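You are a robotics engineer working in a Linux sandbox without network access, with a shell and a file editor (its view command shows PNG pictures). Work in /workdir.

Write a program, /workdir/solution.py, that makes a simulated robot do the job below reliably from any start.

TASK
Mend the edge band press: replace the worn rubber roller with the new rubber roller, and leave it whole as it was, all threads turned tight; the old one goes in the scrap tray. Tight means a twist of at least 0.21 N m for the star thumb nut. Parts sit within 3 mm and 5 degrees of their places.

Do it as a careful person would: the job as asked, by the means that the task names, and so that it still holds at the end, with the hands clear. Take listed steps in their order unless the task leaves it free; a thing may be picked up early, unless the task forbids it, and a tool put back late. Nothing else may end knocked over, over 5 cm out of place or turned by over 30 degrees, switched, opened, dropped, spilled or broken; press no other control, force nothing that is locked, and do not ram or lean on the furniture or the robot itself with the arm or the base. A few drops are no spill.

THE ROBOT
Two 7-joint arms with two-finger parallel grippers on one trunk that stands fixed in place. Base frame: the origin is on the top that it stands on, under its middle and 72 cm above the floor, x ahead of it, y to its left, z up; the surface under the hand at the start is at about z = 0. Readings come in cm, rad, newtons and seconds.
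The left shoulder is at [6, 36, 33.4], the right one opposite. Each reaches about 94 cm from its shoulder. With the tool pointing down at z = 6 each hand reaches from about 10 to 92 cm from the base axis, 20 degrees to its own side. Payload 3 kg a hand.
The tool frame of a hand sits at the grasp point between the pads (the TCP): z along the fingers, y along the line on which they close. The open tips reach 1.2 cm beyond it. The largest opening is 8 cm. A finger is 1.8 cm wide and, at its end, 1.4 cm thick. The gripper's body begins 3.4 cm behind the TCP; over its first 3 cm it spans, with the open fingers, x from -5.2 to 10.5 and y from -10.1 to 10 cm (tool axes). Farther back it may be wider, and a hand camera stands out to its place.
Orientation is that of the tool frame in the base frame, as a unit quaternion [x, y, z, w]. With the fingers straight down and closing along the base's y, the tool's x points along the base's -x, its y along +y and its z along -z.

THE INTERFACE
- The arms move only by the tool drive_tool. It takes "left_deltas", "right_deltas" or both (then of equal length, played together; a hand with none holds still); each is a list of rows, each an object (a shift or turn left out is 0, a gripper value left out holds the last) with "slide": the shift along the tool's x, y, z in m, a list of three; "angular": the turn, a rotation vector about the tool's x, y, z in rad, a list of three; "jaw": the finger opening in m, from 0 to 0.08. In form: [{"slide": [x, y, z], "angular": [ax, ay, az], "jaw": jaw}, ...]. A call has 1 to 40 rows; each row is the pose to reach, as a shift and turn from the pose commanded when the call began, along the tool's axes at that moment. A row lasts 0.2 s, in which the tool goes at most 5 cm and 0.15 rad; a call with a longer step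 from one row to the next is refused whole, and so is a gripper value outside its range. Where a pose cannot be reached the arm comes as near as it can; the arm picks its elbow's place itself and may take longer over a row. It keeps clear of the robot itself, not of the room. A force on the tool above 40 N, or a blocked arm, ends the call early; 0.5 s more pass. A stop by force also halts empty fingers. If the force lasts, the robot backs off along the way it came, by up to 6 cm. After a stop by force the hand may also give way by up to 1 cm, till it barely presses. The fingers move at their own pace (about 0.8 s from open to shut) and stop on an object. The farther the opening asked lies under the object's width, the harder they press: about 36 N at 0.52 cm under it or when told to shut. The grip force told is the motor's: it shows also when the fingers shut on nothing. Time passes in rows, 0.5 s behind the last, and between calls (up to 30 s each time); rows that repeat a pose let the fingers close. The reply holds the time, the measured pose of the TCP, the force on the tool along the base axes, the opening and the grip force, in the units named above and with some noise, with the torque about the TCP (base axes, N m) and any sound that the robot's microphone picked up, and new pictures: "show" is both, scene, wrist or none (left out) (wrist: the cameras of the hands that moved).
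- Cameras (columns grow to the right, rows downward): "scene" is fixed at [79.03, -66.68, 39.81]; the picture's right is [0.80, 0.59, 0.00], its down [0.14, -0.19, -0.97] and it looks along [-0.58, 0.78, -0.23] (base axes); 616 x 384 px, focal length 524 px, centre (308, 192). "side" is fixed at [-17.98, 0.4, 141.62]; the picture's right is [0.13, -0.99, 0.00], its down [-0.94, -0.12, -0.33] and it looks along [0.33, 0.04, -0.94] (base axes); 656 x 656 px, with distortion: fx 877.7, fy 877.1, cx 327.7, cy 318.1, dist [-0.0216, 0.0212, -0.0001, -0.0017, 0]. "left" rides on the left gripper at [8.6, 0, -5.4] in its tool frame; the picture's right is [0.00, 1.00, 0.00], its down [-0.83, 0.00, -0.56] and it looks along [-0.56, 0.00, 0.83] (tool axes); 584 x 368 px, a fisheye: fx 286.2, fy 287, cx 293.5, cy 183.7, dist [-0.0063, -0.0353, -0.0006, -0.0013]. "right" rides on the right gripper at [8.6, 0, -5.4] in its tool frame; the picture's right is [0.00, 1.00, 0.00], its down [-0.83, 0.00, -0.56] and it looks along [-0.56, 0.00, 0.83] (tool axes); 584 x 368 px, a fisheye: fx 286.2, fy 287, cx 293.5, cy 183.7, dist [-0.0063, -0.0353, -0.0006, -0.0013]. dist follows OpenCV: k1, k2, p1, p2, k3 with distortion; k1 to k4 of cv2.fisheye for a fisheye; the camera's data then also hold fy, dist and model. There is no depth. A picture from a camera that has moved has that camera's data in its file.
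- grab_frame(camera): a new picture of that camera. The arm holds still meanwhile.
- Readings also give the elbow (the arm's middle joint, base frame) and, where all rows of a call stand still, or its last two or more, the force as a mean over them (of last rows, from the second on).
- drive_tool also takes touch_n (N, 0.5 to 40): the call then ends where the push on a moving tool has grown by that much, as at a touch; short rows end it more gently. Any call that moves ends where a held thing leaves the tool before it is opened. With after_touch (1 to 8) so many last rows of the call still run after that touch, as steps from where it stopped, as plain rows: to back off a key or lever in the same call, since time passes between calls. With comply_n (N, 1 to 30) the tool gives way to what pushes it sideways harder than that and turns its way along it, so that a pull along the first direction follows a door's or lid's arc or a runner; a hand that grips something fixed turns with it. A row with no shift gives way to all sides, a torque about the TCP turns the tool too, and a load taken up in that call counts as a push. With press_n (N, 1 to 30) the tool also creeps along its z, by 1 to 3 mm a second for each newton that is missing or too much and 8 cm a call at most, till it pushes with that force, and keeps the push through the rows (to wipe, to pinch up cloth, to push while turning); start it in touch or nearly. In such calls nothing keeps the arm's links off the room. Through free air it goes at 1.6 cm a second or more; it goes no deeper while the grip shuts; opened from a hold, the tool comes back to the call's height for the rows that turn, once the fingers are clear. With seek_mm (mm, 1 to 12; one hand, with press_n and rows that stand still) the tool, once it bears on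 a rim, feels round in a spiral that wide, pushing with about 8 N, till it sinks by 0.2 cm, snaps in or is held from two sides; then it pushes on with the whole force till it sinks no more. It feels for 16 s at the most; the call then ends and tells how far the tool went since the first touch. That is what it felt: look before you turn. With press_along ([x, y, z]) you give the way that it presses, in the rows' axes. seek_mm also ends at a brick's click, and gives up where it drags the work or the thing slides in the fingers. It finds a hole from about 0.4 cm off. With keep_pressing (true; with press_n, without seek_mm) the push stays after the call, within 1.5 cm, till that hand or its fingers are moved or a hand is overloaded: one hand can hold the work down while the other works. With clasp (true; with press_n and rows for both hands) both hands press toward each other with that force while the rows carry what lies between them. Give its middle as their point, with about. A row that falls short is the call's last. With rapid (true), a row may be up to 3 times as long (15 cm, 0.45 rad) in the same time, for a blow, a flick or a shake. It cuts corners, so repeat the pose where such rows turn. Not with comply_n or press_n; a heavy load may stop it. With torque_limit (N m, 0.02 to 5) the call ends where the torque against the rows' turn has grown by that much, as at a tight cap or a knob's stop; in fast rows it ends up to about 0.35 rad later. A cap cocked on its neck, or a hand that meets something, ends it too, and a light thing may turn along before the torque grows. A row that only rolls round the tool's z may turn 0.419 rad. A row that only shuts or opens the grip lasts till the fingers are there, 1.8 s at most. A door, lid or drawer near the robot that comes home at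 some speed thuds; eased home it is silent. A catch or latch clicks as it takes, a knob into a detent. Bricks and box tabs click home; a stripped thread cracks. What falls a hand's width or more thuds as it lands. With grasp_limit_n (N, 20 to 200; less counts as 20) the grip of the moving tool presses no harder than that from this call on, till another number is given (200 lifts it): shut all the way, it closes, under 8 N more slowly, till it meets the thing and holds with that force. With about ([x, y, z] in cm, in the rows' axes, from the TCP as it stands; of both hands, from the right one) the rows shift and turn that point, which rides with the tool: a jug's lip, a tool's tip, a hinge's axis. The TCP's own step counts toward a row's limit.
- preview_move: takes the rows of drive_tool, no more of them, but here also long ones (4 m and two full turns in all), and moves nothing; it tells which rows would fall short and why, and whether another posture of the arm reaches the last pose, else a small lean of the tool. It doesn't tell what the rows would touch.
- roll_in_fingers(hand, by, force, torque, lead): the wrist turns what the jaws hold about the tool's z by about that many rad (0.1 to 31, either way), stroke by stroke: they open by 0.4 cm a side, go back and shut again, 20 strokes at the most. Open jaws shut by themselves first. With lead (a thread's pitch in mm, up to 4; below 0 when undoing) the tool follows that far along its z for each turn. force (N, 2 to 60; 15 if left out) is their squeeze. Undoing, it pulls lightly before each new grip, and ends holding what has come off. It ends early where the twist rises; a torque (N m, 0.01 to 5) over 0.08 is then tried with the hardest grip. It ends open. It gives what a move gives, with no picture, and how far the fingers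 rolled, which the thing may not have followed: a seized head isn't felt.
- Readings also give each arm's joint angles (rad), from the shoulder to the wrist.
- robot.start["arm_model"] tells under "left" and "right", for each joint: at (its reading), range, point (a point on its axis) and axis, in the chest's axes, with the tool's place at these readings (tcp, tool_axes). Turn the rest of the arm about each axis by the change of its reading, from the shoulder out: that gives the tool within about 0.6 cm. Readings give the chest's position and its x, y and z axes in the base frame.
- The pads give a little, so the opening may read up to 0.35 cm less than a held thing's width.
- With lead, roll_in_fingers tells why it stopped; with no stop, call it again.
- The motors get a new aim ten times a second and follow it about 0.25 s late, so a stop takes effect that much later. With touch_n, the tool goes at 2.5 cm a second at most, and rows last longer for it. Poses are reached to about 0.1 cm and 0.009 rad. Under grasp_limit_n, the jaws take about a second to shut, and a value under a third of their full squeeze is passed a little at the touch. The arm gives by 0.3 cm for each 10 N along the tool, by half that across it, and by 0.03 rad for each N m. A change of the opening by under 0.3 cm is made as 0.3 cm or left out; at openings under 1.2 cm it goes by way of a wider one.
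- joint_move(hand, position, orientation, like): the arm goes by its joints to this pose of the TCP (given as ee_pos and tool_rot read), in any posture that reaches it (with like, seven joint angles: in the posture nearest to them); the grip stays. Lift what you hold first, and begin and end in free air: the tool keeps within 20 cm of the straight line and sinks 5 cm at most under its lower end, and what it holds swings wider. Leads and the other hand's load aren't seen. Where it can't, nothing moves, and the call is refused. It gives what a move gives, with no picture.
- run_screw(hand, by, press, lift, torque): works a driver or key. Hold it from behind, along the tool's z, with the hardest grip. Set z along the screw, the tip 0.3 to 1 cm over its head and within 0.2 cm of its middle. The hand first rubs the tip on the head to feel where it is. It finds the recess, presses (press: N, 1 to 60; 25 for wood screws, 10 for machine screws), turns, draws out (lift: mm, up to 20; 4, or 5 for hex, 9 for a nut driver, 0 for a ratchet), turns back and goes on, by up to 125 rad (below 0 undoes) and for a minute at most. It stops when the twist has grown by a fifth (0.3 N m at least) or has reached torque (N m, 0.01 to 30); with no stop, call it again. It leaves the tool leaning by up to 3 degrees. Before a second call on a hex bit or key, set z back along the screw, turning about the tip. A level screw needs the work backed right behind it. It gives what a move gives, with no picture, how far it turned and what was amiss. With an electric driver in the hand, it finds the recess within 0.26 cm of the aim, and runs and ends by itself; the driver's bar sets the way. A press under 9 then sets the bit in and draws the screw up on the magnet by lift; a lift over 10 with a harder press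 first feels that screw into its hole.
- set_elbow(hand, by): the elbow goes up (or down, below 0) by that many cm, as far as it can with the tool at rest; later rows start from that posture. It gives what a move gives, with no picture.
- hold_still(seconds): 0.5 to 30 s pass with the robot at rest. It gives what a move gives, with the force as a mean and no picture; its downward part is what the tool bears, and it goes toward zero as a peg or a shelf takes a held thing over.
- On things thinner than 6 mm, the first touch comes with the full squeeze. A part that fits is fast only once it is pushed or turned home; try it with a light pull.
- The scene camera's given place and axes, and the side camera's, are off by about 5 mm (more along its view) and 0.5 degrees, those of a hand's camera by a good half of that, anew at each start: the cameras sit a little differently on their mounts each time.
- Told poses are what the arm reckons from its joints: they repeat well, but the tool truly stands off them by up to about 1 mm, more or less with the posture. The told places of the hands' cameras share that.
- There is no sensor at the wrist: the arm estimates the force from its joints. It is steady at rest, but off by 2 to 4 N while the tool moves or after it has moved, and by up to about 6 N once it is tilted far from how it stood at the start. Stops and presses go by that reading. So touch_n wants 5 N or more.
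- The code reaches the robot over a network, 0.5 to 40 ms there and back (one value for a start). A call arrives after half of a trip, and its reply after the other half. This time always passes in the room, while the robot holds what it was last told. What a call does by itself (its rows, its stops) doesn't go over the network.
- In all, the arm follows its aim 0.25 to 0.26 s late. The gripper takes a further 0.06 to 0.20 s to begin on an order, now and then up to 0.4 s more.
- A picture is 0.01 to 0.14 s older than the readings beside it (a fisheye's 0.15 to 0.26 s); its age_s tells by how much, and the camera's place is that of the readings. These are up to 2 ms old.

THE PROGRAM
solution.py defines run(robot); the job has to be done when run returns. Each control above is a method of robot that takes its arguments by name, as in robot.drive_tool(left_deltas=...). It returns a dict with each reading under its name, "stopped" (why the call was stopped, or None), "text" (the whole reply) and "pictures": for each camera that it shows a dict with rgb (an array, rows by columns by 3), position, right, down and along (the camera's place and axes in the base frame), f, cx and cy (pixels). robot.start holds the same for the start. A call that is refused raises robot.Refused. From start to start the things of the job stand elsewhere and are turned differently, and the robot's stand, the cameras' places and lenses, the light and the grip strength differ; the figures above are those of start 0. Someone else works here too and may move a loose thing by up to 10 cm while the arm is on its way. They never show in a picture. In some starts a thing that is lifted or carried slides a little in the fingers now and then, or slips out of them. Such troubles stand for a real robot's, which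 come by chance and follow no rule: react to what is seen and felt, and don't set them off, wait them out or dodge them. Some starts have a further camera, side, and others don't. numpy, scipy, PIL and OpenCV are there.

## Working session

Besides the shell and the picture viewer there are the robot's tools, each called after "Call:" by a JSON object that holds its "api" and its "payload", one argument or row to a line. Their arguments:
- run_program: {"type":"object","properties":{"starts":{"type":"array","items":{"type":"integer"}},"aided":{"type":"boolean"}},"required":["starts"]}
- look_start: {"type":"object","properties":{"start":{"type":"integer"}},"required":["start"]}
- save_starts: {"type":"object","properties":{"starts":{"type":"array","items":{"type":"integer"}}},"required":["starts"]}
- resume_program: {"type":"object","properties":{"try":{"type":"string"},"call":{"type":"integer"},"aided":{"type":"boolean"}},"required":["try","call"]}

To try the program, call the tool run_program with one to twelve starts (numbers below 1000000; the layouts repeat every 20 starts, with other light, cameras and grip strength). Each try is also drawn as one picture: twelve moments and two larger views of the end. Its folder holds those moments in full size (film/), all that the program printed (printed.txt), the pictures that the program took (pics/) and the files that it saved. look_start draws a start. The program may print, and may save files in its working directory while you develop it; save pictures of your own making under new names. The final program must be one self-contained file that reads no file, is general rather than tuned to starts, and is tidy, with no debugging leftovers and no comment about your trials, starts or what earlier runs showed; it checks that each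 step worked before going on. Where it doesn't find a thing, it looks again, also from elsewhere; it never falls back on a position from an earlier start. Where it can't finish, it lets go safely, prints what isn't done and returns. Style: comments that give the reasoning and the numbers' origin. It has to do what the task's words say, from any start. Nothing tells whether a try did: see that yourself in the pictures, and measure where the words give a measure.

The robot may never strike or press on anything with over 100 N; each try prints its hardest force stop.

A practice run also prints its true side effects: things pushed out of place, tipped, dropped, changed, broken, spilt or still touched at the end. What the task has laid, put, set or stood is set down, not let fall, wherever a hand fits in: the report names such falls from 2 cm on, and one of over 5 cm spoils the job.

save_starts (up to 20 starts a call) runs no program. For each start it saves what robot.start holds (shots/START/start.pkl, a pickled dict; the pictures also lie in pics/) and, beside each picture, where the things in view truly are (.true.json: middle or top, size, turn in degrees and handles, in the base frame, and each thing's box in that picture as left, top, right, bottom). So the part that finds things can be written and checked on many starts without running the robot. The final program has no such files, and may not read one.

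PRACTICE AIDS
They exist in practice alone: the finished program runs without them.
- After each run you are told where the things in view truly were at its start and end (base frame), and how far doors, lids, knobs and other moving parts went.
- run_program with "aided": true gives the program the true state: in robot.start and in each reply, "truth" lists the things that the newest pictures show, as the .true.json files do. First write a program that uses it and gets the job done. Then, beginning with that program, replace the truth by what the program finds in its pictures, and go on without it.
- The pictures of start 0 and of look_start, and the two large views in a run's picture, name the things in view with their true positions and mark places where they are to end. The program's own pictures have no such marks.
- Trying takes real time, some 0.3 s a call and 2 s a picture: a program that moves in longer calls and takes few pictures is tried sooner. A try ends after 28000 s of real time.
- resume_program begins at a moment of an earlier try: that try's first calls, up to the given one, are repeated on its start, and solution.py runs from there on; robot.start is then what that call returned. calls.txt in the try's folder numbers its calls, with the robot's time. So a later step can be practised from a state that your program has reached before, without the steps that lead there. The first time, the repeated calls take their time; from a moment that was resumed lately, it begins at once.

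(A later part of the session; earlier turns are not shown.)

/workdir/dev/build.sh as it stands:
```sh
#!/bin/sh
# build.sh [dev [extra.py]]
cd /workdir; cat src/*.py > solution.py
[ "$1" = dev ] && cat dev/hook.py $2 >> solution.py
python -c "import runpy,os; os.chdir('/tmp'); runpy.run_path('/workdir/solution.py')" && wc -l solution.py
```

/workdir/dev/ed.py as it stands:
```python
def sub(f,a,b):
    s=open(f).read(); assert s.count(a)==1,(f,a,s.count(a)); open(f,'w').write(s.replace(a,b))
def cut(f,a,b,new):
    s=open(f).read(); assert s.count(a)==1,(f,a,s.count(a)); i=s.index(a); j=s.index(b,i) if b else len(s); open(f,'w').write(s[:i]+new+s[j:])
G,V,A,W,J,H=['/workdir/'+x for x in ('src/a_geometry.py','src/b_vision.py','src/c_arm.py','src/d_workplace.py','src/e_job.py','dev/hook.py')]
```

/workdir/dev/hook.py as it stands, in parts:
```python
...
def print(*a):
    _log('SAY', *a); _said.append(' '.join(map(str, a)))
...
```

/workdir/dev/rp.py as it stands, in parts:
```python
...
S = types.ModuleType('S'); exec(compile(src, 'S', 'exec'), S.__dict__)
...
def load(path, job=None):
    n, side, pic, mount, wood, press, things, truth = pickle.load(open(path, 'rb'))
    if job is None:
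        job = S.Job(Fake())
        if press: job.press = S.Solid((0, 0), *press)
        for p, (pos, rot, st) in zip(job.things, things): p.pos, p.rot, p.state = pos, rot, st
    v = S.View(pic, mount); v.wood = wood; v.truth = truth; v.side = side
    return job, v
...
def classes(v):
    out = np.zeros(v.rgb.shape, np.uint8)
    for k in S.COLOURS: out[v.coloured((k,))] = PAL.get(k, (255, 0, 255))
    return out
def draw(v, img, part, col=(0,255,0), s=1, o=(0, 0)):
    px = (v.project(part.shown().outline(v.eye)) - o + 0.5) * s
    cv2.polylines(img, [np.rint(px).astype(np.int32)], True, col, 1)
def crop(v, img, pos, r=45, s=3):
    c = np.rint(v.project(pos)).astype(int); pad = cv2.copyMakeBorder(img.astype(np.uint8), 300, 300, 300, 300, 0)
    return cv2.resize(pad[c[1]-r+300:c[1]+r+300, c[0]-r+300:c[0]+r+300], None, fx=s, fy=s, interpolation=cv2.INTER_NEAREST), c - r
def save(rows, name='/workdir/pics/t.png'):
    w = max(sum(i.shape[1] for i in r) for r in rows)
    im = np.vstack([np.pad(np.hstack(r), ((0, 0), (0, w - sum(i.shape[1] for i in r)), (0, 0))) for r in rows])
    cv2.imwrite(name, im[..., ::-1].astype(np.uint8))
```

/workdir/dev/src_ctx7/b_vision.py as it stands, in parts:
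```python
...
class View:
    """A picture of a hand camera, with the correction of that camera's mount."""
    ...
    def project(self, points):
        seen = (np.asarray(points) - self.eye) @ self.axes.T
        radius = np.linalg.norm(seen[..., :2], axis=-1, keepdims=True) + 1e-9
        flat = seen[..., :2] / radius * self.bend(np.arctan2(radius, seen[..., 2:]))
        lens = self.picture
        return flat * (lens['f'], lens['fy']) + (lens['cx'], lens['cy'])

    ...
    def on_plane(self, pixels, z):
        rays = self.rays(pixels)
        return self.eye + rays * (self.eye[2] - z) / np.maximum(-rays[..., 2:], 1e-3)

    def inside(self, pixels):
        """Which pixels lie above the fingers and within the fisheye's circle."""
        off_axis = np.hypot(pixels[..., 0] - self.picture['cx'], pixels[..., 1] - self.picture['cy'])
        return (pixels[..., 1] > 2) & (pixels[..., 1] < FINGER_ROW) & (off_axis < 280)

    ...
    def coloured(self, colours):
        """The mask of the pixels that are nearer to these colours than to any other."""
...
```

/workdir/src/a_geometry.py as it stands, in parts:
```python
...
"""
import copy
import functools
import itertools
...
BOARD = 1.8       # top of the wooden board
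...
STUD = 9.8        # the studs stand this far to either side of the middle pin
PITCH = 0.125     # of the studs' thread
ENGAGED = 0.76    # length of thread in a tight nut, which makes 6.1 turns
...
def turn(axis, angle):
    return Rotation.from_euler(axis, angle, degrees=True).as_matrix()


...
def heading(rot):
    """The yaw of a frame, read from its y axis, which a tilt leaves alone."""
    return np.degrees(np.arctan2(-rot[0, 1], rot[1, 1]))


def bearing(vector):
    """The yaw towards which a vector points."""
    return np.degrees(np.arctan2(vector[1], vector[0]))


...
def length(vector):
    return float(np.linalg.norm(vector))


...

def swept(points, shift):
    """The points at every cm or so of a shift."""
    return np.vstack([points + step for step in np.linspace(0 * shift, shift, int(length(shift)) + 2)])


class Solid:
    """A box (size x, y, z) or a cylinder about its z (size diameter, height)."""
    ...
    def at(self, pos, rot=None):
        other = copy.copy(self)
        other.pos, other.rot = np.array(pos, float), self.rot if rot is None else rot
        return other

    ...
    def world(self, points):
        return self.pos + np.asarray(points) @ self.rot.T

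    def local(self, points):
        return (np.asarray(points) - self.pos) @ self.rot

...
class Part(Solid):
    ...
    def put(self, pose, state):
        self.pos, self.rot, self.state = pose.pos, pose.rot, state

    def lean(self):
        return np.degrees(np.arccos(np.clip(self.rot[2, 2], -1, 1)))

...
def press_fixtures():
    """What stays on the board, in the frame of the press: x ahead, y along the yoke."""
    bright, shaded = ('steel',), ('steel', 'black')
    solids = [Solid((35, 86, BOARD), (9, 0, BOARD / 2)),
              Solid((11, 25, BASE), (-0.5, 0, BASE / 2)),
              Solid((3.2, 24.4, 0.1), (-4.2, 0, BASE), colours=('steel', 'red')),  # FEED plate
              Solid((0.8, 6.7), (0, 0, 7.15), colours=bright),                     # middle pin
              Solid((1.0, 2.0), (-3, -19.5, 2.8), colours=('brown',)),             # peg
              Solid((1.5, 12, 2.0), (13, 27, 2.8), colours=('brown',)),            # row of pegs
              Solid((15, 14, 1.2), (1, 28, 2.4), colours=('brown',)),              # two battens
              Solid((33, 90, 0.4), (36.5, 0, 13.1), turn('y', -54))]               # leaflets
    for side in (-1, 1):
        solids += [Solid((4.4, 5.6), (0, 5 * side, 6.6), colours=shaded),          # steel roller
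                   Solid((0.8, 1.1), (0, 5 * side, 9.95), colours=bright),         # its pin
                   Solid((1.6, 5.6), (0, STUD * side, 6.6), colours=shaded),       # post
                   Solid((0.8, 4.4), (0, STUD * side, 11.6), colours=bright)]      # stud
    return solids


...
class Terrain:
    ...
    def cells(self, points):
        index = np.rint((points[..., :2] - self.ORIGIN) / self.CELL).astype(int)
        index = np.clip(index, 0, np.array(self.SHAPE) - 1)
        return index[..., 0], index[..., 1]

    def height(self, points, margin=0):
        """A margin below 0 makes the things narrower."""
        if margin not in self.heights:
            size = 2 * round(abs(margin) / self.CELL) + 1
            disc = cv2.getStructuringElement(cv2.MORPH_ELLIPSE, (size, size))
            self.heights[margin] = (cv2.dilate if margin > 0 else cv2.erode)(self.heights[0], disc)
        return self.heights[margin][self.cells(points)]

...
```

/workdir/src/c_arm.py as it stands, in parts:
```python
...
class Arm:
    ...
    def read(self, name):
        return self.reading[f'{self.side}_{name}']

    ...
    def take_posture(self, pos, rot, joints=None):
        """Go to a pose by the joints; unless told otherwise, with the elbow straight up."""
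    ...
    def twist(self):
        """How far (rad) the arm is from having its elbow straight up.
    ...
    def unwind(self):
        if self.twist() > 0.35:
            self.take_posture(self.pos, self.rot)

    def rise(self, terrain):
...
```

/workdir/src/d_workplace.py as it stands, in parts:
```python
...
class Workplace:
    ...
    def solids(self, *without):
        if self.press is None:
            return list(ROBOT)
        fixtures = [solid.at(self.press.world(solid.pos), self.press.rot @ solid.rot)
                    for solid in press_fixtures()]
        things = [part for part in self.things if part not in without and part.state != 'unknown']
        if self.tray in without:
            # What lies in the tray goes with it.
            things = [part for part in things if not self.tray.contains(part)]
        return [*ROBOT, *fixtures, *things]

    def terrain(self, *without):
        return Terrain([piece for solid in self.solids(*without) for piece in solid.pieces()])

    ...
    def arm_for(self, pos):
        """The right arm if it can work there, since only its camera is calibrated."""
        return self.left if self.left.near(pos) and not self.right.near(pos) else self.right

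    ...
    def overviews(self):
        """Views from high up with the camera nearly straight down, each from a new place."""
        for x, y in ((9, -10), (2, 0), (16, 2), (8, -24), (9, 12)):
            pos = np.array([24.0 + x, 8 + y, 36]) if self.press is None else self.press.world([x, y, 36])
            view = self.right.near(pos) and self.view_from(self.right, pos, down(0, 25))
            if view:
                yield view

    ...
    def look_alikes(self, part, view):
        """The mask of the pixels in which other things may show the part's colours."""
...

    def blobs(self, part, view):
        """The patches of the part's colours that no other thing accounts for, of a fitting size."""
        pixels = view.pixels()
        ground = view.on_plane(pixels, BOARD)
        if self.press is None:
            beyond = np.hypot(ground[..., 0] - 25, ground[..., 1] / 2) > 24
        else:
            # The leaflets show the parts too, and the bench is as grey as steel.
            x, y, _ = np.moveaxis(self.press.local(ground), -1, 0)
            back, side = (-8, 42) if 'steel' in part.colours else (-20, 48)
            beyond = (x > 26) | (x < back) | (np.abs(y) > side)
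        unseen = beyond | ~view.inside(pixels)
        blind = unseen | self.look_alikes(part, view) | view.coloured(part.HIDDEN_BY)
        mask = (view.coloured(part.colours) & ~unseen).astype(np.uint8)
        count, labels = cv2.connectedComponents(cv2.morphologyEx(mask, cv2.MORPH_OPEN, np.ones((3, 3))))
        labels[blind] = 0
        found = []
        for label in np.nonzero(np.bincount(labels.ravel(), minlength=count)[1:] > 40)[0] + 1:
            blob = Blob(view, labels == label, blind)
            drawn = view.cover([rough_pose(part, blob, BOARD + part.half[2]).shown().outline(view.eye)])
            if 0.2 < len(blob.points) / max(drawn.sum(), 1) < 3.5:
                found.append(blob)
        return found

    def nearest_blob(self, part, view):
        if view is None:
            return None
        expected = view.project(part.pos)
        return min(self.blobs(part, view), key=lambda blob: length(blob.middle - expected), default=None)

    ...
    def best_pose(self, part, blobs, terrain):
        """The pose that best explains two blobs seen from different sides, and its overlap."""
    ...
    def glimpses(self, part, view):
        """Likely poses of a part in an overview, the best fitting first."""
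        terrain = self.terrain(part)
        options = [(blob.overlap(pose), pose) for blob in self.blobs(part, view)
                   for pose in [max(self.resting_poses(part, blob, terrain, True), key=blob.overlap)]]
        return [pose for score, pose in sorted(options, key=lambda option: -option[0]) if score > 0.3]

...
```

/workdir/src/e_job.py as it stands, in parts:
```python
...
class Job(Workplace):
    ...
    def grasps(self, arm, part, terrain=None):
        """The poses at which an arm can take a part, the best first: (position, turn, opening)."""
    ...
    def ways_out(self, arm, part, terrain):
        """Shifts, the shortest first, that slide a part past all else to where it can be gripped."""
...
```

```bash
cd /workdir; grep -n -A70 "^DROP spacer" runs/039_start206/log.txt | grep -v " drive r\|preview" | cut -c1-170 | head -40; grep -n "REFUSED" runs/039_start206/log.txt | cut -c1-260 | head -3; grep -A200 "^DROP star nut" runs/039_start217/log.txt | grep -E "pic|EXAM|BEST|DROP" | tail -14 | cut -c1-120
```

```text
163:DROP spacer sleeve [26.8 22.9 13.7]
164-SAY Trying again, as the spacer sleeve slipped out of the fingers.
168-201 t374 joint r 0  [31.99, 8.13, 36.01] yaw 0.16 z(-0.422 -0.004) F [0.0, -1.5, -3.1] gap 3.23 q [0.532, 0.829] el [12, -29, 65] (None, None) 
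169-203 pic right
171-207 pic right
172-EXAM spacer sleeve False askew [26.78 22.94  4.7 ] lean 0 yaw 1.98 ('TRUE', [49.8, 27.3, 2.7], 90, -180.0, 'err', array([-23.02,  -4.36,   2.  ]))
174-210 t385 joint r 0  [31.94, 8.04, 36.08] yaw -0.09 z(-0.420 -0.002) F [0.7, 1.6, -2.9] gap 3.23 q [0.529, 0.833] el [12, -29, 65] (None, None) 
175-212 pic right
177-215 t389 joint r 0  [24.95, 18.05, 35.98] yaw 0.05 z(-0.420 -0.004) F [1.7, 0.2, -2.3] gap 3.23 q [0.859, 1.033] el [13, -24, 63] (None, None) 
178-217 pic right
179-EXAM spacer sleeve False askew [13.62 43.63  2.7 ] lean 0 yaw -76.66 ('TRUE', [49.8, 27.3, 2.7], 90, -180.0, 'err', array([-36.18,  16.33,  -0.  ]))
181-221 pic right
183-225 pic right
184-BEST 0.17 askew
185-EXAM spacer sleeve False askew [13.76  4.05  0.9 ] lean 0 yaw -3.35 ('TRUE', [38.0, -7.9, 2.7], 0, -141.0, 'err', array([-24.24,  11.95,  -1.8 ]))
187-228 t416 joint r 0  [39.12, 20.13, 35.84] yaw -0.06 z(-0.425 -0.003) F [1.5, 0.9, -3.2] gap 3.23 q [0.808, 0.939] el [20, -19, 57] (None, None) 
188-230 pic right
189-EXAM spacer sleeve False askew [14.02 42.66  2.7 ] lean 0 yaw -9.00 ('TRUE', [49.8, 27.3, 2.7], 90, -180.0, 'err', array([-35.78,  15.36,  -0.  ]))
191-234 pic right
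193-238 pic right
194-EXAM spacer sleeve False askew [14.13 43.65  2.7 ] lean 0 yaw -3.64 ('TRUE', [49.8, 27.3, 2.7], 90, -180.0, 'err', array([-35.67,  16.35,  -0.  ]))
196-242 pic right
198-246 pic right
199-BEST 0.18 askew
200-EXAM spacer sleeve False askew [13.84  4.13  0.9 ] lean 0 yaw 155.48 ('TRUE', [38.0, -7.9, 2.7], 0, -141.0, 'err', array([-24.16,  12.03,  -1.8 ]))
202-250 pic right
203-EXAM spacer sleeve False askew [26.78 22.94  4.7 ] lean 0 yaw 1.98 ('TRUE', [49.8, 27.3, 2.7], 90, -180.0, 'err', array([-23.02,  -4.36,   2.  ]))
205-254 pic right
207-258 pic right
209-262 pic right
211-266 pic right
213-270 pic right
214-EXAM spacer sleeve False askew [ 6.92 -0.94 13.9 ] lean 0 yaw -94.12 ('TRUE', [38.0, -7.9, 2.7], 0, -141.0, 'err', array([-31.08,   6.96,  11.2 ]))
216-273 joint_move REFUSED it found no way there; nothing moved
217-SAY Trying again, as the right arm refused an order (it found no way there; nothing moved).
219-276 t489 joint r 0  [31.97, 8.05, 35.97] yaw 0.25 z(-0.424 -0.003) F [0.5, 0.0, -2.7] gap 3.23 q [0.639, 0.822] el [12, -29, 65] (None, None) 
220-278 pic right
222-281 joint_move REFUSED it found no way there; nothing moved
223-SAY Trying again, as the right arm refused an order (it found no way there; nothing moved).
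225-284 t501 joint r 0  [31.99, 8.1, 36.03] yaw 0.05 z(-0.420 -0.004) F [0.1, 0.1, -1.7] gap 3.23 q [0.574, 0.833] el [12, -29, 65] (None, None) 
216:273 joint_move REFUSED it found no way there; nothing moved
222:281 joint_move REFUSED it found no way there; nothing moved
228:289 joint_move REFUSED it found no way there; nothing moved
EXAM star nut False askew [28.07 -6.97 14.85] lean 0 yaw 148.30 ('TRUE', [27.9, 12.8, 13.6], 0, -65.0, 'err', array([  0
627 pic right
631 pic right
635 pic right
639 pic right
643 pic right
647 pic right
651 pic right
EXAM star nut False askew [28.07 -6.97 14.85] lean 0 yaw 148.30 ('TRUE', [27.9, 12.8, 13.6], 0, -65.0, 'err', array([  0
655 pic right
659 pic right
663 pic right
668 pic right
672 pic right
```

```bash
cd /workdir; grep -A200 "^DROP star nut" runs/039_start217/log.txt | grep -E "pic|DROP" | tail -16 | tr '\n' ' '; sed -n 214,216p runs/039_start206/log.txt | cut -c1-200; python - <<'EOF'
import sys; sys.path.insert(0,'dev')
from rp import *
rows=[]
for run,ns,pos in (('039_start206',(203,217,230,254),(49.8,27.3,2.7)),('039_start217',(635,659,663,668),(54.2,-13.4,3.4))):
    r=[]
    for n in ns:
        job,v=load(f'runs/{run}/v{n:04d}.pkl')
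        im=v.rgb.copy()
        for x,c in ((26,(0,255,0)),):
            line=job.press.world(np.c_[np.full(60,x),np.linspace(-40,40,60),np.full(60,1.8)])
            px=v.project(line); 
            for p in px[v.inside(px)]: im[int(p[1]),int(p[0])]=c
        r.append(crop(v,im,np.array(pos),50,3)[0]); print(run,n,np.round(v.project(np.array(pos))))
    rows.append(r)
job,v=load('runs/039_start206/v0230.pkl'); job2,v2=load('runs/039_start217/v0663.pkl')
rows.append([v.rgb[:260],v2.rgb[:260]])
save(rows,'/tmp/a.png')
EOF
```

```text
333 pic left DROP star nut [28.1 -7.  16.8] 619 pic right 623 pic right 627 pic right 631 pic right 635 pic right 639 pic right 643 pic right 647 pic right 651 pic right 655 pic right 659 pic right 663 pic right 668 pic right 672 pic right EXAM spacer sleeve False askew [ 6.92 -0.94 13.9 ] lean 0 yaw -94.12 ('TRUE', [38.0, -7.9, 2.7], 0, -141.0, 'err', array([-31.08,   6.96,  11.2 ]))
272 t482 drive r 14  [19.66, 35.41, 35.69] yaw -179.89 z(0.000 -0.002) F [-0.4, 0.3, -2.8] gap 3.23 q [0.951, -1.569] el [16, -12, 53]  
273 joint_move REFUSED it found no way there; nothing moved
039_start206 203 [402. 274.]
039_start206 217 [345. 310.]
039_start206 230 [339. 240.]
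039_start206 254 [402. 275.]
039_start217 635 [178. 240.]
039_start217 659 [201. 312.]
039_start217 663 [180. 240.]
039_start217 668 [339. 287.]
```

View /tmp/a.png

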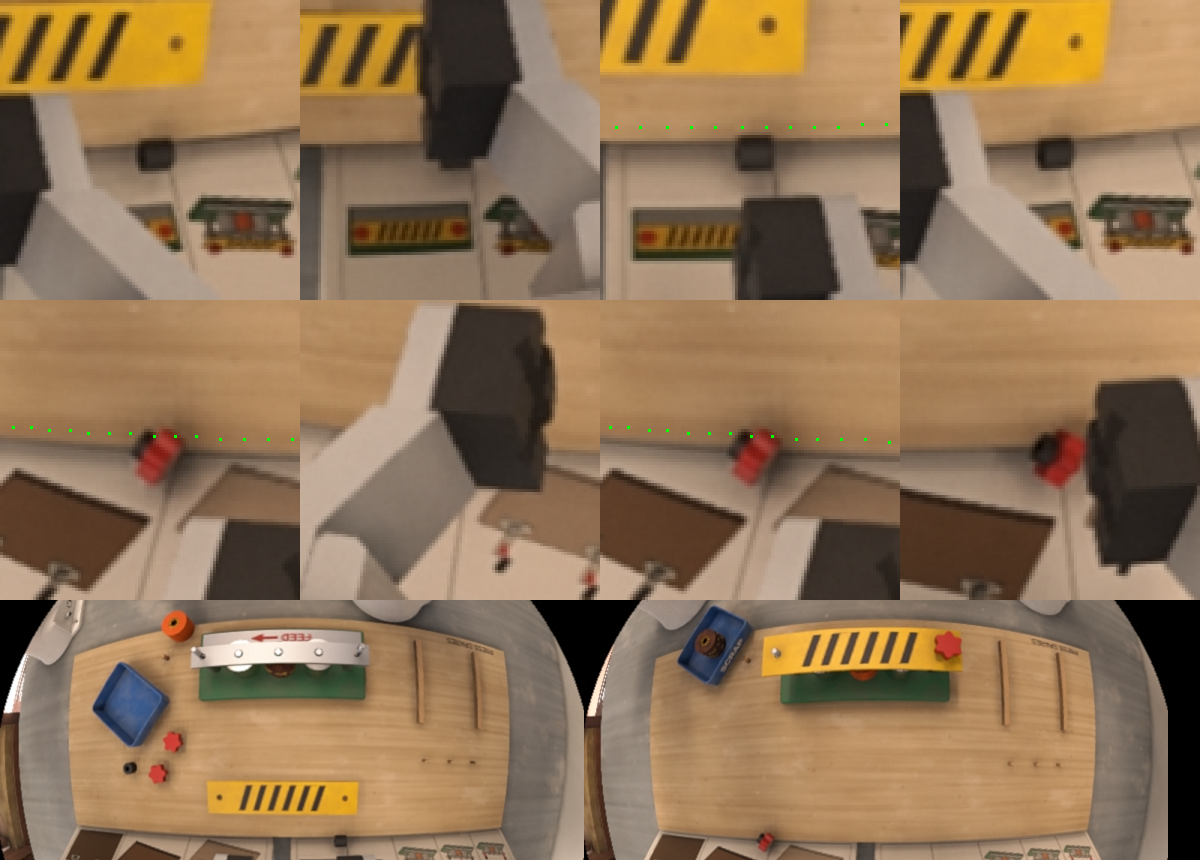

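```bash
cd /workdir; python - <<'EOF'
import sys; sys.path.insert(0,'dev')
from ed import *
sub(W, '''        if self.press is None:
            beyond = np.hypot(ground[..., 0] - 25, ground[..., 1] / 2) > 24
        else:
            # The leaflets show the parts too, and the bench is as grey as steel.
            x, y, _ = np.moveaxis(self.press.local(ground), -1, 0)
            back, side = (-8, 42) if 'steel' in part.colours else (-20, 48)
            beyond = (x > 26) | (x < back) | (np.abs(y) > side)
''', '''        if self.press is None:
            beyond = leaflets = np.hypot(ground[..., 0] - 25, ground[..., 1] / 2) > 24
        else:
            # Bench and paper are as grey as steel.  Other parts are looked for beside the board too:
            # they may roll over its edge at 26.5 against the leaflets, whose drawings begin at 28.
            x, y, _ = np.moveaxis(self.press.local(ground), -1, 0)
            back, front, side = (-8, 26, 42) if 'steel' in part.colours else (-20, 30, 48)
            beyond, leaflets = (x < back) | (x > front) | (np.abs(y) > side), x > 27.2
''')
sub(W, '''            if 0.2 < len(blob.points) / max(drawn.sum(), 1) < 3.5:
''', '''            if 0.2 < len(blob.points) / max(drawn.sum(), 1) < 3.5 and not leaflets[labels == label].all():
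''')
sub(W, "(2, 0), (16, 2), (8, -24)", "(2, 0), (21, -3), (8, -24)")
sub(A, '''        if self.twist() > 0.35:
            self.take_posture(self.pos, self.rot)
''', '''        """Near the other arm the joints may find no way; it is then left for later."""
        if self.twist() > 0.35:
            with contextlib.suppress(Mishap):
                self.take_posture(self.pos, self.rot)
''')
sub(G, "import copy\n", "import contextlib\nimport copy\n")
EOF
cat > dev/exp_resume.py <<'EOF'

# practice: take up an earlier try at the moment of a saved view
_init, _steps = Job.__init__, Job.steps
def _view(n):
    _, side, pic, mount, wood, press, things, truth = _pk.load(open('/workdir/runs/%s/v%04d.pkl' % (TRY, n), 'rb'))
    v = View(pic, mount); v.wood = wood
    return v, mount, wood, Solid((0, 0), *press), things
def init(job, robot):
    _init(job, robot)
    first, _, _, press, _ = _view(FIRST); job.first_look = (press, first)
    _, job.right.mount, job.right.wood, job.press, things = _view(AT)
    for p, (pos, rot, st) in zip(job.things, things): p.pos, p.rot, p.state = pos, rot, st
    job.left.parked = True; job.right.opening = job.right.read('finger_gap')
Job.__init__ = init
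Job.steps = lambda job: _steps(job)[FROM:TO]
EOF
python - <<'EOF'
import sys; sys.path.insert(0,'/workdir/dev')
from rp import *
for run,n,k in (('039_start206',230,(3,4)),('039_start217',635,(0,1))):
    job,v=load(f'/workdir/runs/{run}/v{n:04d}.pkl')
    for p in (job.things[k[0]],job.things[k[1]],job.collar,job.worn,job.new,job.guard):
        st=p.state; print(run,p.name,st,[(np.round(job.press.local(q.pos)[:2]).tolist()) for q in job.glimpses(p,v)])
EOF
grep "pic right" runs/039_start206/log.txt | head -8 | tr '\n' ' '; grep "pic right" runs/039_start217/log.txt | head -8 | tr '\n' ' '; grep STEP runs/039_start206/log.txt | tail -2;  grep STEP runs/039_start217/log.txt | tail -1
```

```text
039_start206 spacer sleeve level [[15.0, -26.0], [28.0, -0.0], [28.0, 10.0], [-9.0, 25.0]]
039_start206 spacer sleeve unknown [[28.0, -0.0], [28.0, 10.0], [-9.0, 25.0]]
039_start206 brass collar seated []
039_start206 worn roller seated [[29.0, 10.0], [-9.0, 25.0]]
039_start206 new roller level [[-8.0, -16.0]]
039_start206 finger guard level [[20.0, 0.0]]
039_start217 star nut unknown [[27.0, -16.0]]
039_start217 star nut seated [[0.0, 10.0], [27.0, -16.0]]
039_start217 brass collar seated []
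039_start217 worn roller level [[-7.0, -26.0]]
039_start217 new roller seated []
039_start217 finger guard seated [[-0.0, -0.0]]
9 pic right 13 pic right 17 pic right 21 pic right 25 pic right 29 pic right 36 pic right 40 pic right 10 pic right 14 pic right 18 pic right 22 pic right 26 pic right 30 pic right 34 pic right 38 pic right STEP 161 t318 take_off spacer sleeve
STEP 182 t348 take_off spacer sleeve
STEP 591 t1053 put_on star nut
```

```bash
cd /workdir; (cat dev/exp_resume.py; echo "TRY, FIRST, AT, FROM, TO = '039_start206', 36, 203, 6, 7") > /tmp/x.py; dev/build.sh dev /tmp/x.py
```

```text
2088 solution.py
```

Call:
{"api": "resume_program", "payload": {
  "try": "039_start206",
  "call": 203,
  "aided": true
}}

```text
start 206: the program ran to its end; ended at 670 s after 185 calls; force stops 0; side effects: none; picture: runs/040_start206/film.png
truly, at the start (base frame, cm): steel roller middle [22.9, 23.0, 6.8], turned -90.0 degrees; steel roller middle [22.9, 13.0, 6.8], turned -90.0 degrees; new rubber roller middle [15.1, 1.4, 3.8], turned 167.0 degrees; brass collar middle [22.9, 18.0, 8.8], turned -90.0 degrees; roller yoke middle [22.9, 18.0, 9.8], turned -90.0 degrees; spacer sleeve middle [22.9, 27.8, 11.1], turned -90.0 degrees; spacer sleeve middle [22.9, 8.2, 11.1], turned -90.0 degrees; finger guard middle [22.9, 18.0, 12.3], turned -90.0 degrees; star thumb nut middle [22.9, 27.8, 13.6], turned -90.0 degrees; star thumb nut middle [22.9, 8.2, 13.6], turned -90.0 degrees; worn rubber roller middle [22.9, 18.0, 6.2], turned -90.0 degrees; scrap top [27.2, -7.4, 2.2], turned 51.0 degrees; lid middle [76.0, 16.0, 23.6], turned 70.0 degrees; hinge leaflet middle [59.4, -4.5, 13.3], turned -90.0 degrees; white spirit bottle middle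 [76.0, 16.0, 12.2], turned 70.0 degrees; press leaflet middle [59.4, 40.5, 13.3], turned -90.0 degrees
truly, at the end (base frame, cm): steel roller middle [22.9, 23.0, 6.8], turned -90.0 degrees; steel roller middle [22.9, 13.0, 6.8], turned -90.0 degrees; new rubber roller middle [15.1, 1.4, 3.8], turned 167.0 degrees; brass collar middle [22.9, 18.0, 8.8], turned -90.0 degrees; roller yoke middle [22.9, 18.0, 9.8], turned -90.0 degrees; spacer sleeve middle [49.8, 27.3, 2.7], turned -180.0 degrees; spacer sleeve middle [38.0, -7.9, 2.7], turned -141.0 degrees; finger guard middle [42.9, 18.0, 2.1], turned -90.0 degrees; star thumb nut middle [39.0, -1.9, 2.9], turned 157.0 degrees; star thumb nut middle [34.0, 1.1, 2.9], turned 134.0 degrees; worn rubber roller middle [22.9, 18.0, 6.2], turned -90.0 degrees; scrap top [27.2, -7.4, 2.2], turned 51.0 degrees; lid middle [76.0, 16.0, 23.6], turned 70.0 degrees
1 messages; last: Stopped, as the spacer sleeve is not to be found.  Not done: spacer sleeve taken off.
```

```bash
cd /workdir; grep -E "^(STEP|EXAM|SAY|BEST|DRAG|NOVIEW|Trace)|REFUSED" runs/040_start206/log.txt | cut -c1-150 | head -50
```

```text
STEP 0 t0 take_off spacer sleeve
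BEST 0.51 level
EXAM spacer sleeve False askew [50.4  27.63  2.7 ] lean 0 yaw 4.95 ('TRUE', [49.8, 27.3, 2.7], 90, -180.0, 'err', array([ 0.6 ,  0.33, -0.  ]))
EXAM spacer sleeve False askew [13.57 44.21  0.9 ] lean 0 yaw -7.32 ('TRUE', [49.8, 27.3, 2.7], 90, -180.0, 'err', array([-36.23,  16.91,  -1.8 ]))
BEST 0.4 level
EXAM spacer sleeve False askew [ 6.92 -0.5  13.9 ] lean 0 yaw -96.73 ('TRUE', [38.0, -7.9, 2.7], 0, -141.0, 'err', array([-31.08,   7.4 ,  11.2 ]))
BEST 0.5 askew
EXAM spacer sleeve False askew [16.88  7.6   2.7 ] lean 0 yaw -169.79 ('TRUE', [38.0, -7.9, 2.7], 0, -141.0, 'err', array([-21.12,  15.5 ,  -0.  ]))
BEST 0.94 level
EXAM spacer sleeve True askew [50.   27.19  1.72] lean 90 yaw 85.19 ('TRUE', [49.8, 27.3, 2.7], 90, -180.0, 'err', array([ 0.2 , -0.11, -0.98]))
BEST 0.16 askew
EXAM spacer sleeve False askew [50.27 17.11  1.88] lean 0 yaw -1.24 ('TRUE', [49.8, 27.3, 2.7], 90, -180.0, 'err', array([  0.47, -10.19,  -0.82]))
BEST 0.27 askew
EXAM spacer sleeve False askew [ 6.49 -1.28 13.9 ] lean 0 yaw -77.21 ('TRUE', [38.0, -7.9, 2.7], 0, -141.0, 'err', array([-31.51,   6.62,  11.2 ]))
EXAM spacer sleeve False askew [13.36 45.84  0.9 ] lean 0 yaw 7.77 ('TRUE', [49.8, 27.3, 2.7], 90, -180.0, 'err', array([-36.44,  18.54,  -1.8 ]))
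BEST 0.32 askew
EXAM spacer sleeve False askew [ 6.68 -1.52 13.9 ] lean 0 yaw -79.21 ('TRUE', [38.0, -7.9, 2.7], 0, -141.0, 'err', array([-31.32,   6.38,  11.2 ]))
BEST 0.59 level
EXAM spacer sleeve False askew [50.48 27.76  1.35] lean 0 yaw 5.35 ('TRUE', [49.8, 27.3, 2.7], 90, -180.0, 'err', array([ 0.68,  0.46, -1.35]))
EXAM spacer sleeve False askew [50.51 17.7   2.98] lean 0 yaw -0.68 ('TRUE', [49.8, 27.3, 2.7], 90, -180.0, 'err', array([ 0.71, -9.6 ,  0.28]))
EXAM spacer sleeve False askew [12.84 43.3   0.9 ] lean 0 yaw -162.31 ('TRUE', [49.8, 27.3, 2.7], 90, -180.0, 'err', array([-36.96,  16.  ,  -1.8 ]))
BEST 0.39 level
EXAM spacer sleeve False askew [ 6.98 -0.45 13.9 ] lean 0 yaw -82.15 ('TRUE', [38.0, -7.9, 2.7], 0, -141.0, 'err', array([-31.02,   7.45,  11.2 ]))
SAY Stopped, as the spacer sleeve is not to be found.  Not done: spacer sleeve taken off.
```

```bash
cd /workdir; grep -E "pic|EXAM|DRAG" runs/040_start206/log.txt | cut -c1-42 | tr '\n' ';' | sed 's/ pic right//g; s/spacer sleeve //g' | cut -c1-900; echo; python - <<'EOF'
import sys,glob; sys.path.insert(0,'/workdir/dev')
from rp import *
top,bot=[],[]
pos=np.array((49.8,27.3,2.7))
for f in sorted(glob.glob('/workdir/runs/040_start206/v*.pkl')):
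    job,v=load(f); p=job.things[4]
    px=v.project(pos)
    if S.length(v.eye-pos)<32 and v.inside(px) and S.length(p.pos-pos)<3:
        im=classes(v); b=job.nearest_blob(p,v)
        a,o=crop(v,v.rgb,pos,40,2); c,_=crop(v,im,pos,40,2)
        c=np.ascontiguousarray(c)
        if b is not None:
            m,_=crop(v,np.dstack([b.mask*255]*3),pos,40,2); cs,_=cv2.findContours(m[...,0].copy(),0,1); cv2.drawContours(c,cs,-1,(255,0,255),1)
        draw(v,c,p.at(pos,S.turn('z',90)@S.turn('y',90)),(0,255,0),2,o)
        top.append(a); bot.append(c); print(f[-8:-4],np.round(job.press.local(v.eye)),end='; ')
save([top[:8],bot[:8]],'/tmp/a.png')
EOF
```

```text
5;9;20 pic left;24 pic left;EXAM False askew [50.4  27.6;35;EXAM False askew [13.57 44.2;39;43;47;EXAM False askew [ 6.92 -0.5;51;55;59;63;EXAM False askew [16.88  7.6;67;77 pic left;81 pic left;EXAM True askew [50.   27.19;91;95;99;EXAM False askew [50.27 17.1;103;107;111;115;EXAM False askew [ 6.49 -1.2;119;EXAM False askew [13.36 45.8;123;127;132;EXAM False askew [ 6.68 -1.5;136;146 pic left;150 pic left;EXAM False askew [50.48 27.7;160;EXAM False askew [50.51 17.7;EXAM False askew [12.84 43.3;164;168;172;176;180;EXAM False askew [ 6.98 -0.4;

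0020 [20. 12. 17.]; 0024 [23.  2. 21.]; 0077 [20. 10. 16.]; 0081 [36. 14. 20.]; 0091 [22.  1. 20.]; 0146 [20.  9. 16.]; 0150 [36. 14. 20.]; 
```

View /tmp/a.png

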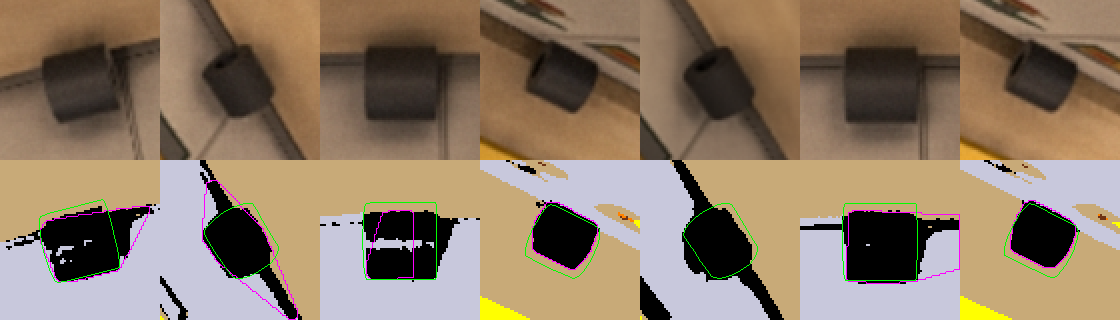

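```bash
cd /workdir; python - <<'EOF'
import sys; sys.path.insert(0,'dev')
from ed import *
cut(W, '''    def blobs(self, part, view):''', '''        labels[blind] = 0''', '''    def search_area(self, part, view):
        """For each pixel, how far ahead of the press it lies, and whether it is left out."""
        pixels = view.pixels()
        ground = view.on_plane(pixels, BOARD)
        if self.press is None:
            x = ground[..., 0] - 25
            beyond = np.hypot(x, ground[..., 1] / 2) > 24
        else:
            # Bench and paper are as grey as steel.  Other parts may roll off the board, or
            # into the groove between its front edge and the leaflets.
            x, y, _ = np.moveaxis(self.press.local(ground), -1, 0)
            back, front, side = (-8, 26, 42) if 'steel' in part.colours else (-20, 30, 48)
            beyond = (x < back) | (x > front) | (np.abs(y) > side)
        return x, beyond | ~view.inside(pixels)

    def blobs(self, part, view):
        """The patches of the part's colours that no other thing accounts for, of a fitting size."""
        ahead, unseen = self.search_area(part, view)
        blind = unseen | self.look_alikes(part, view) | view.coloured(part.HIDDEN_BY)
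        mask = (view.coloured(part.colours) & ~unseen).astype(np.uint8)
        mask = cv2.morphologyEx(mask, cv2.MORPH_OPEN, np.ones((3, 3)))
        if 'black' in part.colours:
            # The groove shows as a black line up to 0.7 wide, which would join the part.
            across = disc(0.5 * view.picture['f'] / view.eye[2])
            filled = cv2.morphologyEx(mask, cv2.MORPH_CLOSE, disc(2))
            mask = np.where(ahead > GROOVE - 1.5, cv2.morphologyEx(filled, cv2.MORPH_OPEN, across), mask)
        count, labels = cv2.connectedComponents(mask)
''')
sub(W, '''            if 0.2 < len(blob.points) / max(drawn.sum(), 1) < 3.5 and not leaflets[labels == label].all():
''', '''            printed = ahead[labels == label].min() > GROOVE  # the leaflets show the parts too
            if 0.2 < len(blob.points) / max(drawn.sum(), 1) < 3.5 and not printed:
''')
sub(G, '''PITCH = 0.125 ''', '''GROOVE = 27.2     # the leaflets stand so far ahead of that pin, just off the board's edge
PITCH = 0.125 ''')
sub(G, '''    solids = [Solid((35, 86, BOARD), (9, 0, BOARD / 2)),
''', '''    solids = [Solid((37, 86, BOARD), (10, 0, BOARD / 2)),                          # board with groove
''')
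sub(G, '''            size = 2 * round(abs(margin) / self.CELL) + 1
            disc = cv2.getStructuringElement(cv2.MORPH_ELLIPSE, (size, size))
            self.heights[margin] = (cv2.dilate if margin > 0 else cv2.erode)(self.heights[0], disc)
''', '''            change = cv2.dilate if margin > 0 else cv2.erode
            self.heights[margin] = change(self.heights[0], disc(abs(margin) / self.CELL))
''')
sub(G, '''def swept(points, shift):''', '''def disc(radius):
    """A round mask with this radius in cells."""
    return cv2.getStructuringElement(cv2.MORPH_ELLIPSE, (2 * round(radius) + 1,) * 2)


def swept(points, shift):''')
EOF
python - <<'EOF'
import sys,glob,time; sys.path.insert(0,'/workdir/dev')
from rp import *
pos=np.array((49.8,27.3,2.7))
for a,b in ((20,24),(77,81),(146,150),(91,77)):
    job,v=load('/workdir/runs/040_start206/v%04d.pkl'%a); _,w=load('/workdir/runs/040_start206/v%04d.pkl'%b); p=job.things[4]; p.pos=pos+(0.5,0.3,0)
    bl=[job.nearest_blob(p,x) for x in (v,w)]
    sc,q,st=job.best_pose(p,bl,job.terrain(p)); print(a,b,round(sc,2),st,np.round(q.pos-pos,2),round(q.lean()),round(S.bearing(q.rot[:,2])))
job,v=load('/workdir/runs/039_start206/v0230.pkl'); print([np.round(job.press.local(q.pos),1) for q in job.glimpses(job.things[4],v)])
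for nm,part,pose in (('spacer',job.things[4],(pos+(0.1,0,0.1),S.turn('z',90)@S.turn('y',90))),('spacer near',job.things[4],(pos+(0.1,-25,0.1),S.turn('z',90)@S.turn('y',90))),
                     *(('nut%d'%y,job.things[0],(job.press.world((26.3,-16.4,3.3)),S.turn('z',y)@S.turn('y',90))) for y in (30,60,90,120))):
    part.put(part.at(*pose),'askew'); arm=job.arm_for(part.pos); g=job.grasps(arm,part)
    print(nm,arm.side,len(g),[(round(S.heading(r)),round(np.degrees(np.arccos(-r[2,2]))),np.round(p[2],1),o) for p,r,o in g[:2]],'drag',next(job.ways_out(arm,part,job.terrain(part)),None))
    part.state='unknown'
EOF
```

```text
20 24 0.8 askew [ 0.18  0.13 -0.26] 128 85Traceback (most recent call last):
  File "<stdin>", line 7, in <module>
  File "S", line 1232, in best_pose
  File "S", line 1213, in resting_poses
AttributeError: 'NoneType' object has no attribute 'view'
```

```bash
cd /workdir; python - <<'EOF'
import sys; sys.path.insert(0,'dev')
from ed import *
cut(W, '''            # The groove shows as''', '''        count, labels =''', '''            # The groove shows as a black line up to 0.7 wide, which would join the part.  Only
            # what is 1 cm wide stays there, once the gaps that highlights leave are filled.
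            radius = 0.5 * view.picture['f'] / view.eye[2]
            bold = cv2.morphologyEx(cv2.morphologyEx(mask, cv2.MORPH_CLOSE, disc(radius / 2)),
                                    cv2.MORPH_OPEN, disc(radius))
            mask = np.where(ahead > GROOVE - 1.5, bold, mask)
''')
EOF
cat > /tmp/t.py <<'EOF'
import sys,glob,time; sys.path.insert(0,'/workdir/dev')
from rp import *
pos=np.array((49.8,27.3,2.7))
for a,b in ((20,24),(77,81),(146,150),(91,77)):
    job,v=load('/workdir/runs/040_start206/v%04d.pkl'%a); _,w=load('/workdir/runs/040_start206/v%04d.pkl'%b); p=job.things[4]; p.pos=pos+(0.5,0.3,0)
    bl=[job.nearest_blob(p,x) for x in (v,w)]
    if None in bl: print(a,b,'no blob'); continue
    sc,q,st=job.best_pose(p,bl,job.terrain(p)); print(a,b,round(sc,2),st,np.round(q.pos-pos,2),round(q.lean()),round(S.bearing(q.rot[:,2])))
job,v=load('/workdir/runs/039_start206/v0230.pkl'); print([np.round(job.press.local(q.pos),1) for q in job.glimpses(job.things[4],v)])
for nm,part,pose in (('spacer',job.things[4],(pos+(0.1,0,0.1),S.turn('z',90)@S.turn('y',90))),('spacer near',job.things[4],(pos+(0.1,-25,0.1),S.turn('z',90)@S.turn('y',90))),
                     *(('nut%d'%y,job.things[0],(job.press.world((26.3,-16.4,3.3)),S.turn('z',y)@S.turn('y',90))) for y in (30,60,90,120))):
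    part.put(part.at(*pose),'askew'); arm=job.arm_for(part.pos); g=job.grasps(arm,part)
    print(nm,arm.side,len(g),[(round(S.heading(r)),round(np.degrees(np.arccos(-r[2,2]))),float(np.round(p[2],1)),o) for p,r,o in g[:2]],'drag',next(job.ways_out(arm,part,job.terrain(part)),None))
    part.state='unknown'
EOF
python /tmp/t.py
```

```text
20 24 0.81 askew [ 0.18  0.13 -0.25] 52 -95
77 81 0.79 level [0.18 0.12 0.1 ] 90 72
146 150 0.85 level [0.15 0.2  0.1 ] 90 -72
91 77 0.83 level [0.11 0.15 0.1 ] 90 79
[array([27.5,  9.6,  2.7]), array([27.9,  0. ,  2.7]), array([-8.9, 24.6,  2.7])]
spacer left 8 [(0, 30, 3.4, np.float64(3.0)), (180, 50, 3.7, np.float64(3.2))] drag [2.22044605e-16 1.00000000e+00 0.00000000e+00]
spacer near right 8 [(180, 50, 3.6, np.float64(3.2)), (0, 30, 3.4, np.float64(3.0))] drag [2.22044605e-16 1.00000000e+00 0.00000000e+00]
nut30 right 0 [] drag [-0.5        0.8660254  0.       ]
nut60 right 2 [(150, 50, 4.1, np.float64(2.9000000000000004)), (150, 40, 4.1, np.float64(2.9000000000000004))] drag [-0.25881905  0.96592583  0.        ]
nut90 right 8 [(180, 50, 3.3, np.float64(5.1)), (0, 10, 3.7, np.float64(5.1))] drag [2.22044605e-16 1.00000000e+00 0.00000000e+00]
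nut120 right 5 [(-150, 50, 3.8, np.float64(3.3)), (30, 20, 4.1, np.float64(3.3))] drag [-0.5        0.8660254  0.       ]
```

```bash
cd /workdir; (cat dev/exp_resume.py; echo "TRY, FIRST, AT, FROM, TO = '039_start206', 36, 203, 6, 7") > /tmp/x.py; dev/build.sh dev /tmp/x.py
```

```text
2107 solution.py
```

Call:
{"api": "resume_program", "payload": {
  "try": "039_start206",
  "call": 203,
  "aided": true
}}

```text
start 206: the program ran to its end; ended at 453 s after 56 calls; force stops 0; side effects: none; picture: runs/041_start206/film.png
truly, at the start (base frame, cm): steel roller middle [22.9, 23.0, 6.8], turned -90.0 degrees; steel roller middle [22.9, 13.0, 6.8], turned -90.0 degrees; new rubber roller middle [15.1, 1.4, 3.8], turned 167.0 degrees; brass collar middle [22.9, 18.0, 8.8], turned -90.0 degrees; roller yoke middle [22.9, 18.0, 9.8], turned -90.0 degrees; spacer sleeve middle [22.9, 27.8, 11.1], turned -90.0 degrees; spacer sleeve middle [22.9, 8.2, 11.1], turned -90.0 degrees; finger guard middle [22.9, 18.0, 12.3], turned -90.0 degrees; star thumb nut middle [22.9, 27.8, 13.6], turned -90.0 degrees; star thumb nut middle [22.9, 8.2, 13.6], turned -90.0 degrees; worn rubber roller middle [22.9, 18.0, 6.2], turned -90.0 degrees; scrap top [27.2, -7.4, 2.2], turned 51.0 degrees; lid middle [76.0, 16.0, 23.6], turned 70.0 degrees; hinge leaflet middle [59.4, -4.5, 13.3], turned -90.0 degrees; white spirit bottle middle [76.0, 16.0, 12.2], turned 70.0 degrees; press leaflet middle [59.4, 40.5, 13.3], turned -90.0 degrees
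truly, at the end (base frame, cm): steel roller middle [22.9, 23.0, 6.8], turned -90.0 degrees; steel roller middle [22.9, 13.0, 6.8], turned -90.0 degrees; new rubber roller middle [15.1, 1.4, 3.8], turned 167.0 degrees; brass collar middle [22.9, 18.0, 8.8], turned -90.0 degrees; roller yoke middle [22.9, 18.0, 9.8], turned -90.0 degrees; spacer sleeve middle [43.1, 2.1, 2.8], turned -180.0 degrees; spacer sleeve middle [38.0, -7.9, 2.7], turned -141.0 degrees; finger guard middle [42.9, 18.0, 2.1], turned -90.0 degrees; star thumb nut middle [39.0, -1.9, 2.9], turned 157.0 degrees; star thumb nut middle [34.0, 1.1, 2.9], turned 134.0 degrees; worn rubber roller middle [22.9, 18.0, 6.2], turned -90.0 degrees; scrap top [27.2, -7.4, 2.2], turned 51.0 degrees; lid middle [76.0, 16.0, 23.6], turned 70.0 degrees
1 messages; last: The press is mended, and the worn roller is in the scrap tray.
```

```bash
cd /workdir; grep -E "^(STEP|EXAM|SAY|DRAG|NOVIEW|Trace)|REFUSED" runs/041_start206/log.txt | cut -c1-120 | head -30; (cat dev/exp_resume.py; echo "TRY, FIRST, AT, FROM, TO = '039_start217', 34, 619, 17, 19") > /tmp/x.py; dev/build.sh dev /tmp/x.py
```

```text
STEP 0 t0 take_off spacer sleeve
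EXAM spacer sleeve True askew [49.93 27.42  2.8 ] lean 90 yaw 105.52 ('TRUE', [49.8, 27.3, 2.7], 90, -180.0, 'err', arra
EXAM spacer sleeve True level [49.86 27.63  2.7 ] lean 0 yaw -1.91 ('TRUE', [49.8, 27.3, 2.7], 90, -180.0, 'err', array(
SAY The press is mended, and the worn roller is in the scrap tray.
2107 solution.py
```

Call:
{"api": "resume_program", "payload": {
  "try": "039_start217",
  "call": 619,
  "aided": true
}}

```text
start 217: the program ran to its end; ended at 1476 s after 200 calls; force stops 0; side effects: none; picture: runs/042_start217/film.png
truly, at the start (base frame, cm): steel roller middle [27.9, 8.0, 6.8], turned -90.0 degrees; steel roller middle [27.9, -2.0, 6.8], turned -90.0 degrees; new rubber roller middle [34.1, -18.3, 3.8], turned -110.0 degrees; brass collar middle [27.9, 3.0, 8.8], turned -90.0 degrees; roller yoke middle [27.9, 3.0, 9.8], turned -90.0 degrees; spacer sleeve middle [27.9, 12.8, 11.1], turned -90.0 degrees; spacer sleeve middle [27.9, -6.8, 11.1], turned -90.0 degrees; finger guard middle [27.9, 3.0, 12.3], turned -90.0 degrees; star thumb nut middle [27.9, 12.8, 13.6], turned -90.0 degrees; star thumb nut middle [27.9, -6.8, 13.6], turned -90.0 degrees; worn rubber roller middle [27.9, 3.0, 6.2], turned -90.0 degrees; scrap top [21.1, -22.6, 2.2], turned 146.0 degrees; hinge leaflet middle [64.4, -19.5, 13.3], turned -90.0 degrees; press leaflet middle [64.4, 25.5, 13.3], turned -90.0 degrees; lid middle [81.0, 1.0, 23.6], turned 70.0 degrees; scrap tray middle [21.1, -22.6, 3.6], turned 146.0 degrees
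truly, at the end (base frame, cm): steel roller middle [27.9, 8.0, 6.8], turned -90.0 degrees; steel roller middle [27.9, -2.0, 6.8], turned -90.0 degrees; new rubber roller middle [27.9, 3.0, 6.2], turned -90.0 degrees; brass collar middle [28.0, 2.9, 8.8], turned 33.0 degrees; roller yoke middle [28.0, 3.0, 9.8], turned -90.0 degrees; spacer sleeve middle [28.0, 12.7, 11.1], turned 17.0 degrees; spacer sleeve middle [28.0, -6.9, 11.1], turned -35.0 degrees; finger guard middle [28.0, 3.0, 12.3], turned -90.0 degrees; star thumb nut middle [27.9, 12.8, 13.6], turned -64.0 degrees; star thumb nut middle [27.9, -6.8, 13.6], turned -138.0 degrees; worn rubber roller middle [21.1, -22.9, 4.2], turned -140.0 degrees; scrap top [21.1, -22.7, 2.2], turned 146.0 degrees
2 messages; last: The press is mended, and the worn roller is in the scrap tray.
```

```bash
cd /workdir; grep -E "^(STEP|EXAM|SAY|DRAG|NOVIEW|Trace)|REFUSED" runs/042_start217/log.txt | cut -c1-120 | head -30
```

```text
STEP 0 t0 put_on star nut
EXAM star nut False askew [28.07 -6.97 14.85] lean 0 yaw 148.30 ('TRUE', [27.9, 12.8, 13.6], 0, -65.0, 'err', array([  0
EXAM star nut True askew [ 53.97 -13.27   3.94] lean 101 yaw 47.33 ('TRUE', [54.2, -13.4, 3.4], 90, -35.0, 'err', array(
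EXAM star nut True askew [ 53.93 -13.33   3.77] lean 94 yaw 38.44 ('TRUE', [54.2, -13.4, 3.4], 90, -35.0, 'err', array([
SAY Trying again, as something is in the way of the fingers at the star nut.
EXAM star nut True askew [ 53.93 -13.4    3.85] lean 94 yaw 12.26 ('TRUE', [54.2, -13.4, 3.4], 90, -35.0, 'err', array([
EXAM star nut True askew [ 53.98 -13.41   3.81] lean 94 yaw -140.80 ('TRUE', [54.2, -13.4, 3.4], 90, -35.0, 'err', array
DRAGGED star nut [ 53.  -13.3   3.8] True
EXAM star nut True askew [ 52.82 -13.16   3.3 ] lean 90 yaw 54.12 ('TRUE', [52.8, -13.1, 3.4], 90, -36.0, 'err', array([
EXAM star nut True askew [ 38.44 -15.46   3.3 ] lean 90 yaw 50.79 ('TRUE', [38.4, -15.4, 3.4], 90, 140.0, 'err', array([
EXAM star nut True level [ 37.97 -15.31   2.85] lean 0 yaw 0.02 ('TRUE', [37.9, -15.3, 2.9], 0, 77.0, 'err', array([ 0.0
STEP 166 t1433 inspect
EXAM scrap tray True level [ 21.22 -22.98   3.55] lean 0 yaw 55.95 ('TRUE', [21.1, -22.7, 3.6], 0, 146.0, 'err', array([
EXAM worn roller True level [ 21.34 -23.04   4.2 ] lean 0 yaw 0.21 ('TRUE', [21.1, -22.9, 4.2], 0, -140.0, 'err', array(
SAY The press is mended, and the worn roller is in the scrap tray.
```

```bash
cd /workdir; (cat dev/exp_resume.py; echo "TRY, FIRST, AT, FROM, TO = '039_start206', 36, 203, 6, 19") > /tmp/x.py; dev/build.sh dev /tmp/x.py
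```

```text
2107 solution.py
```

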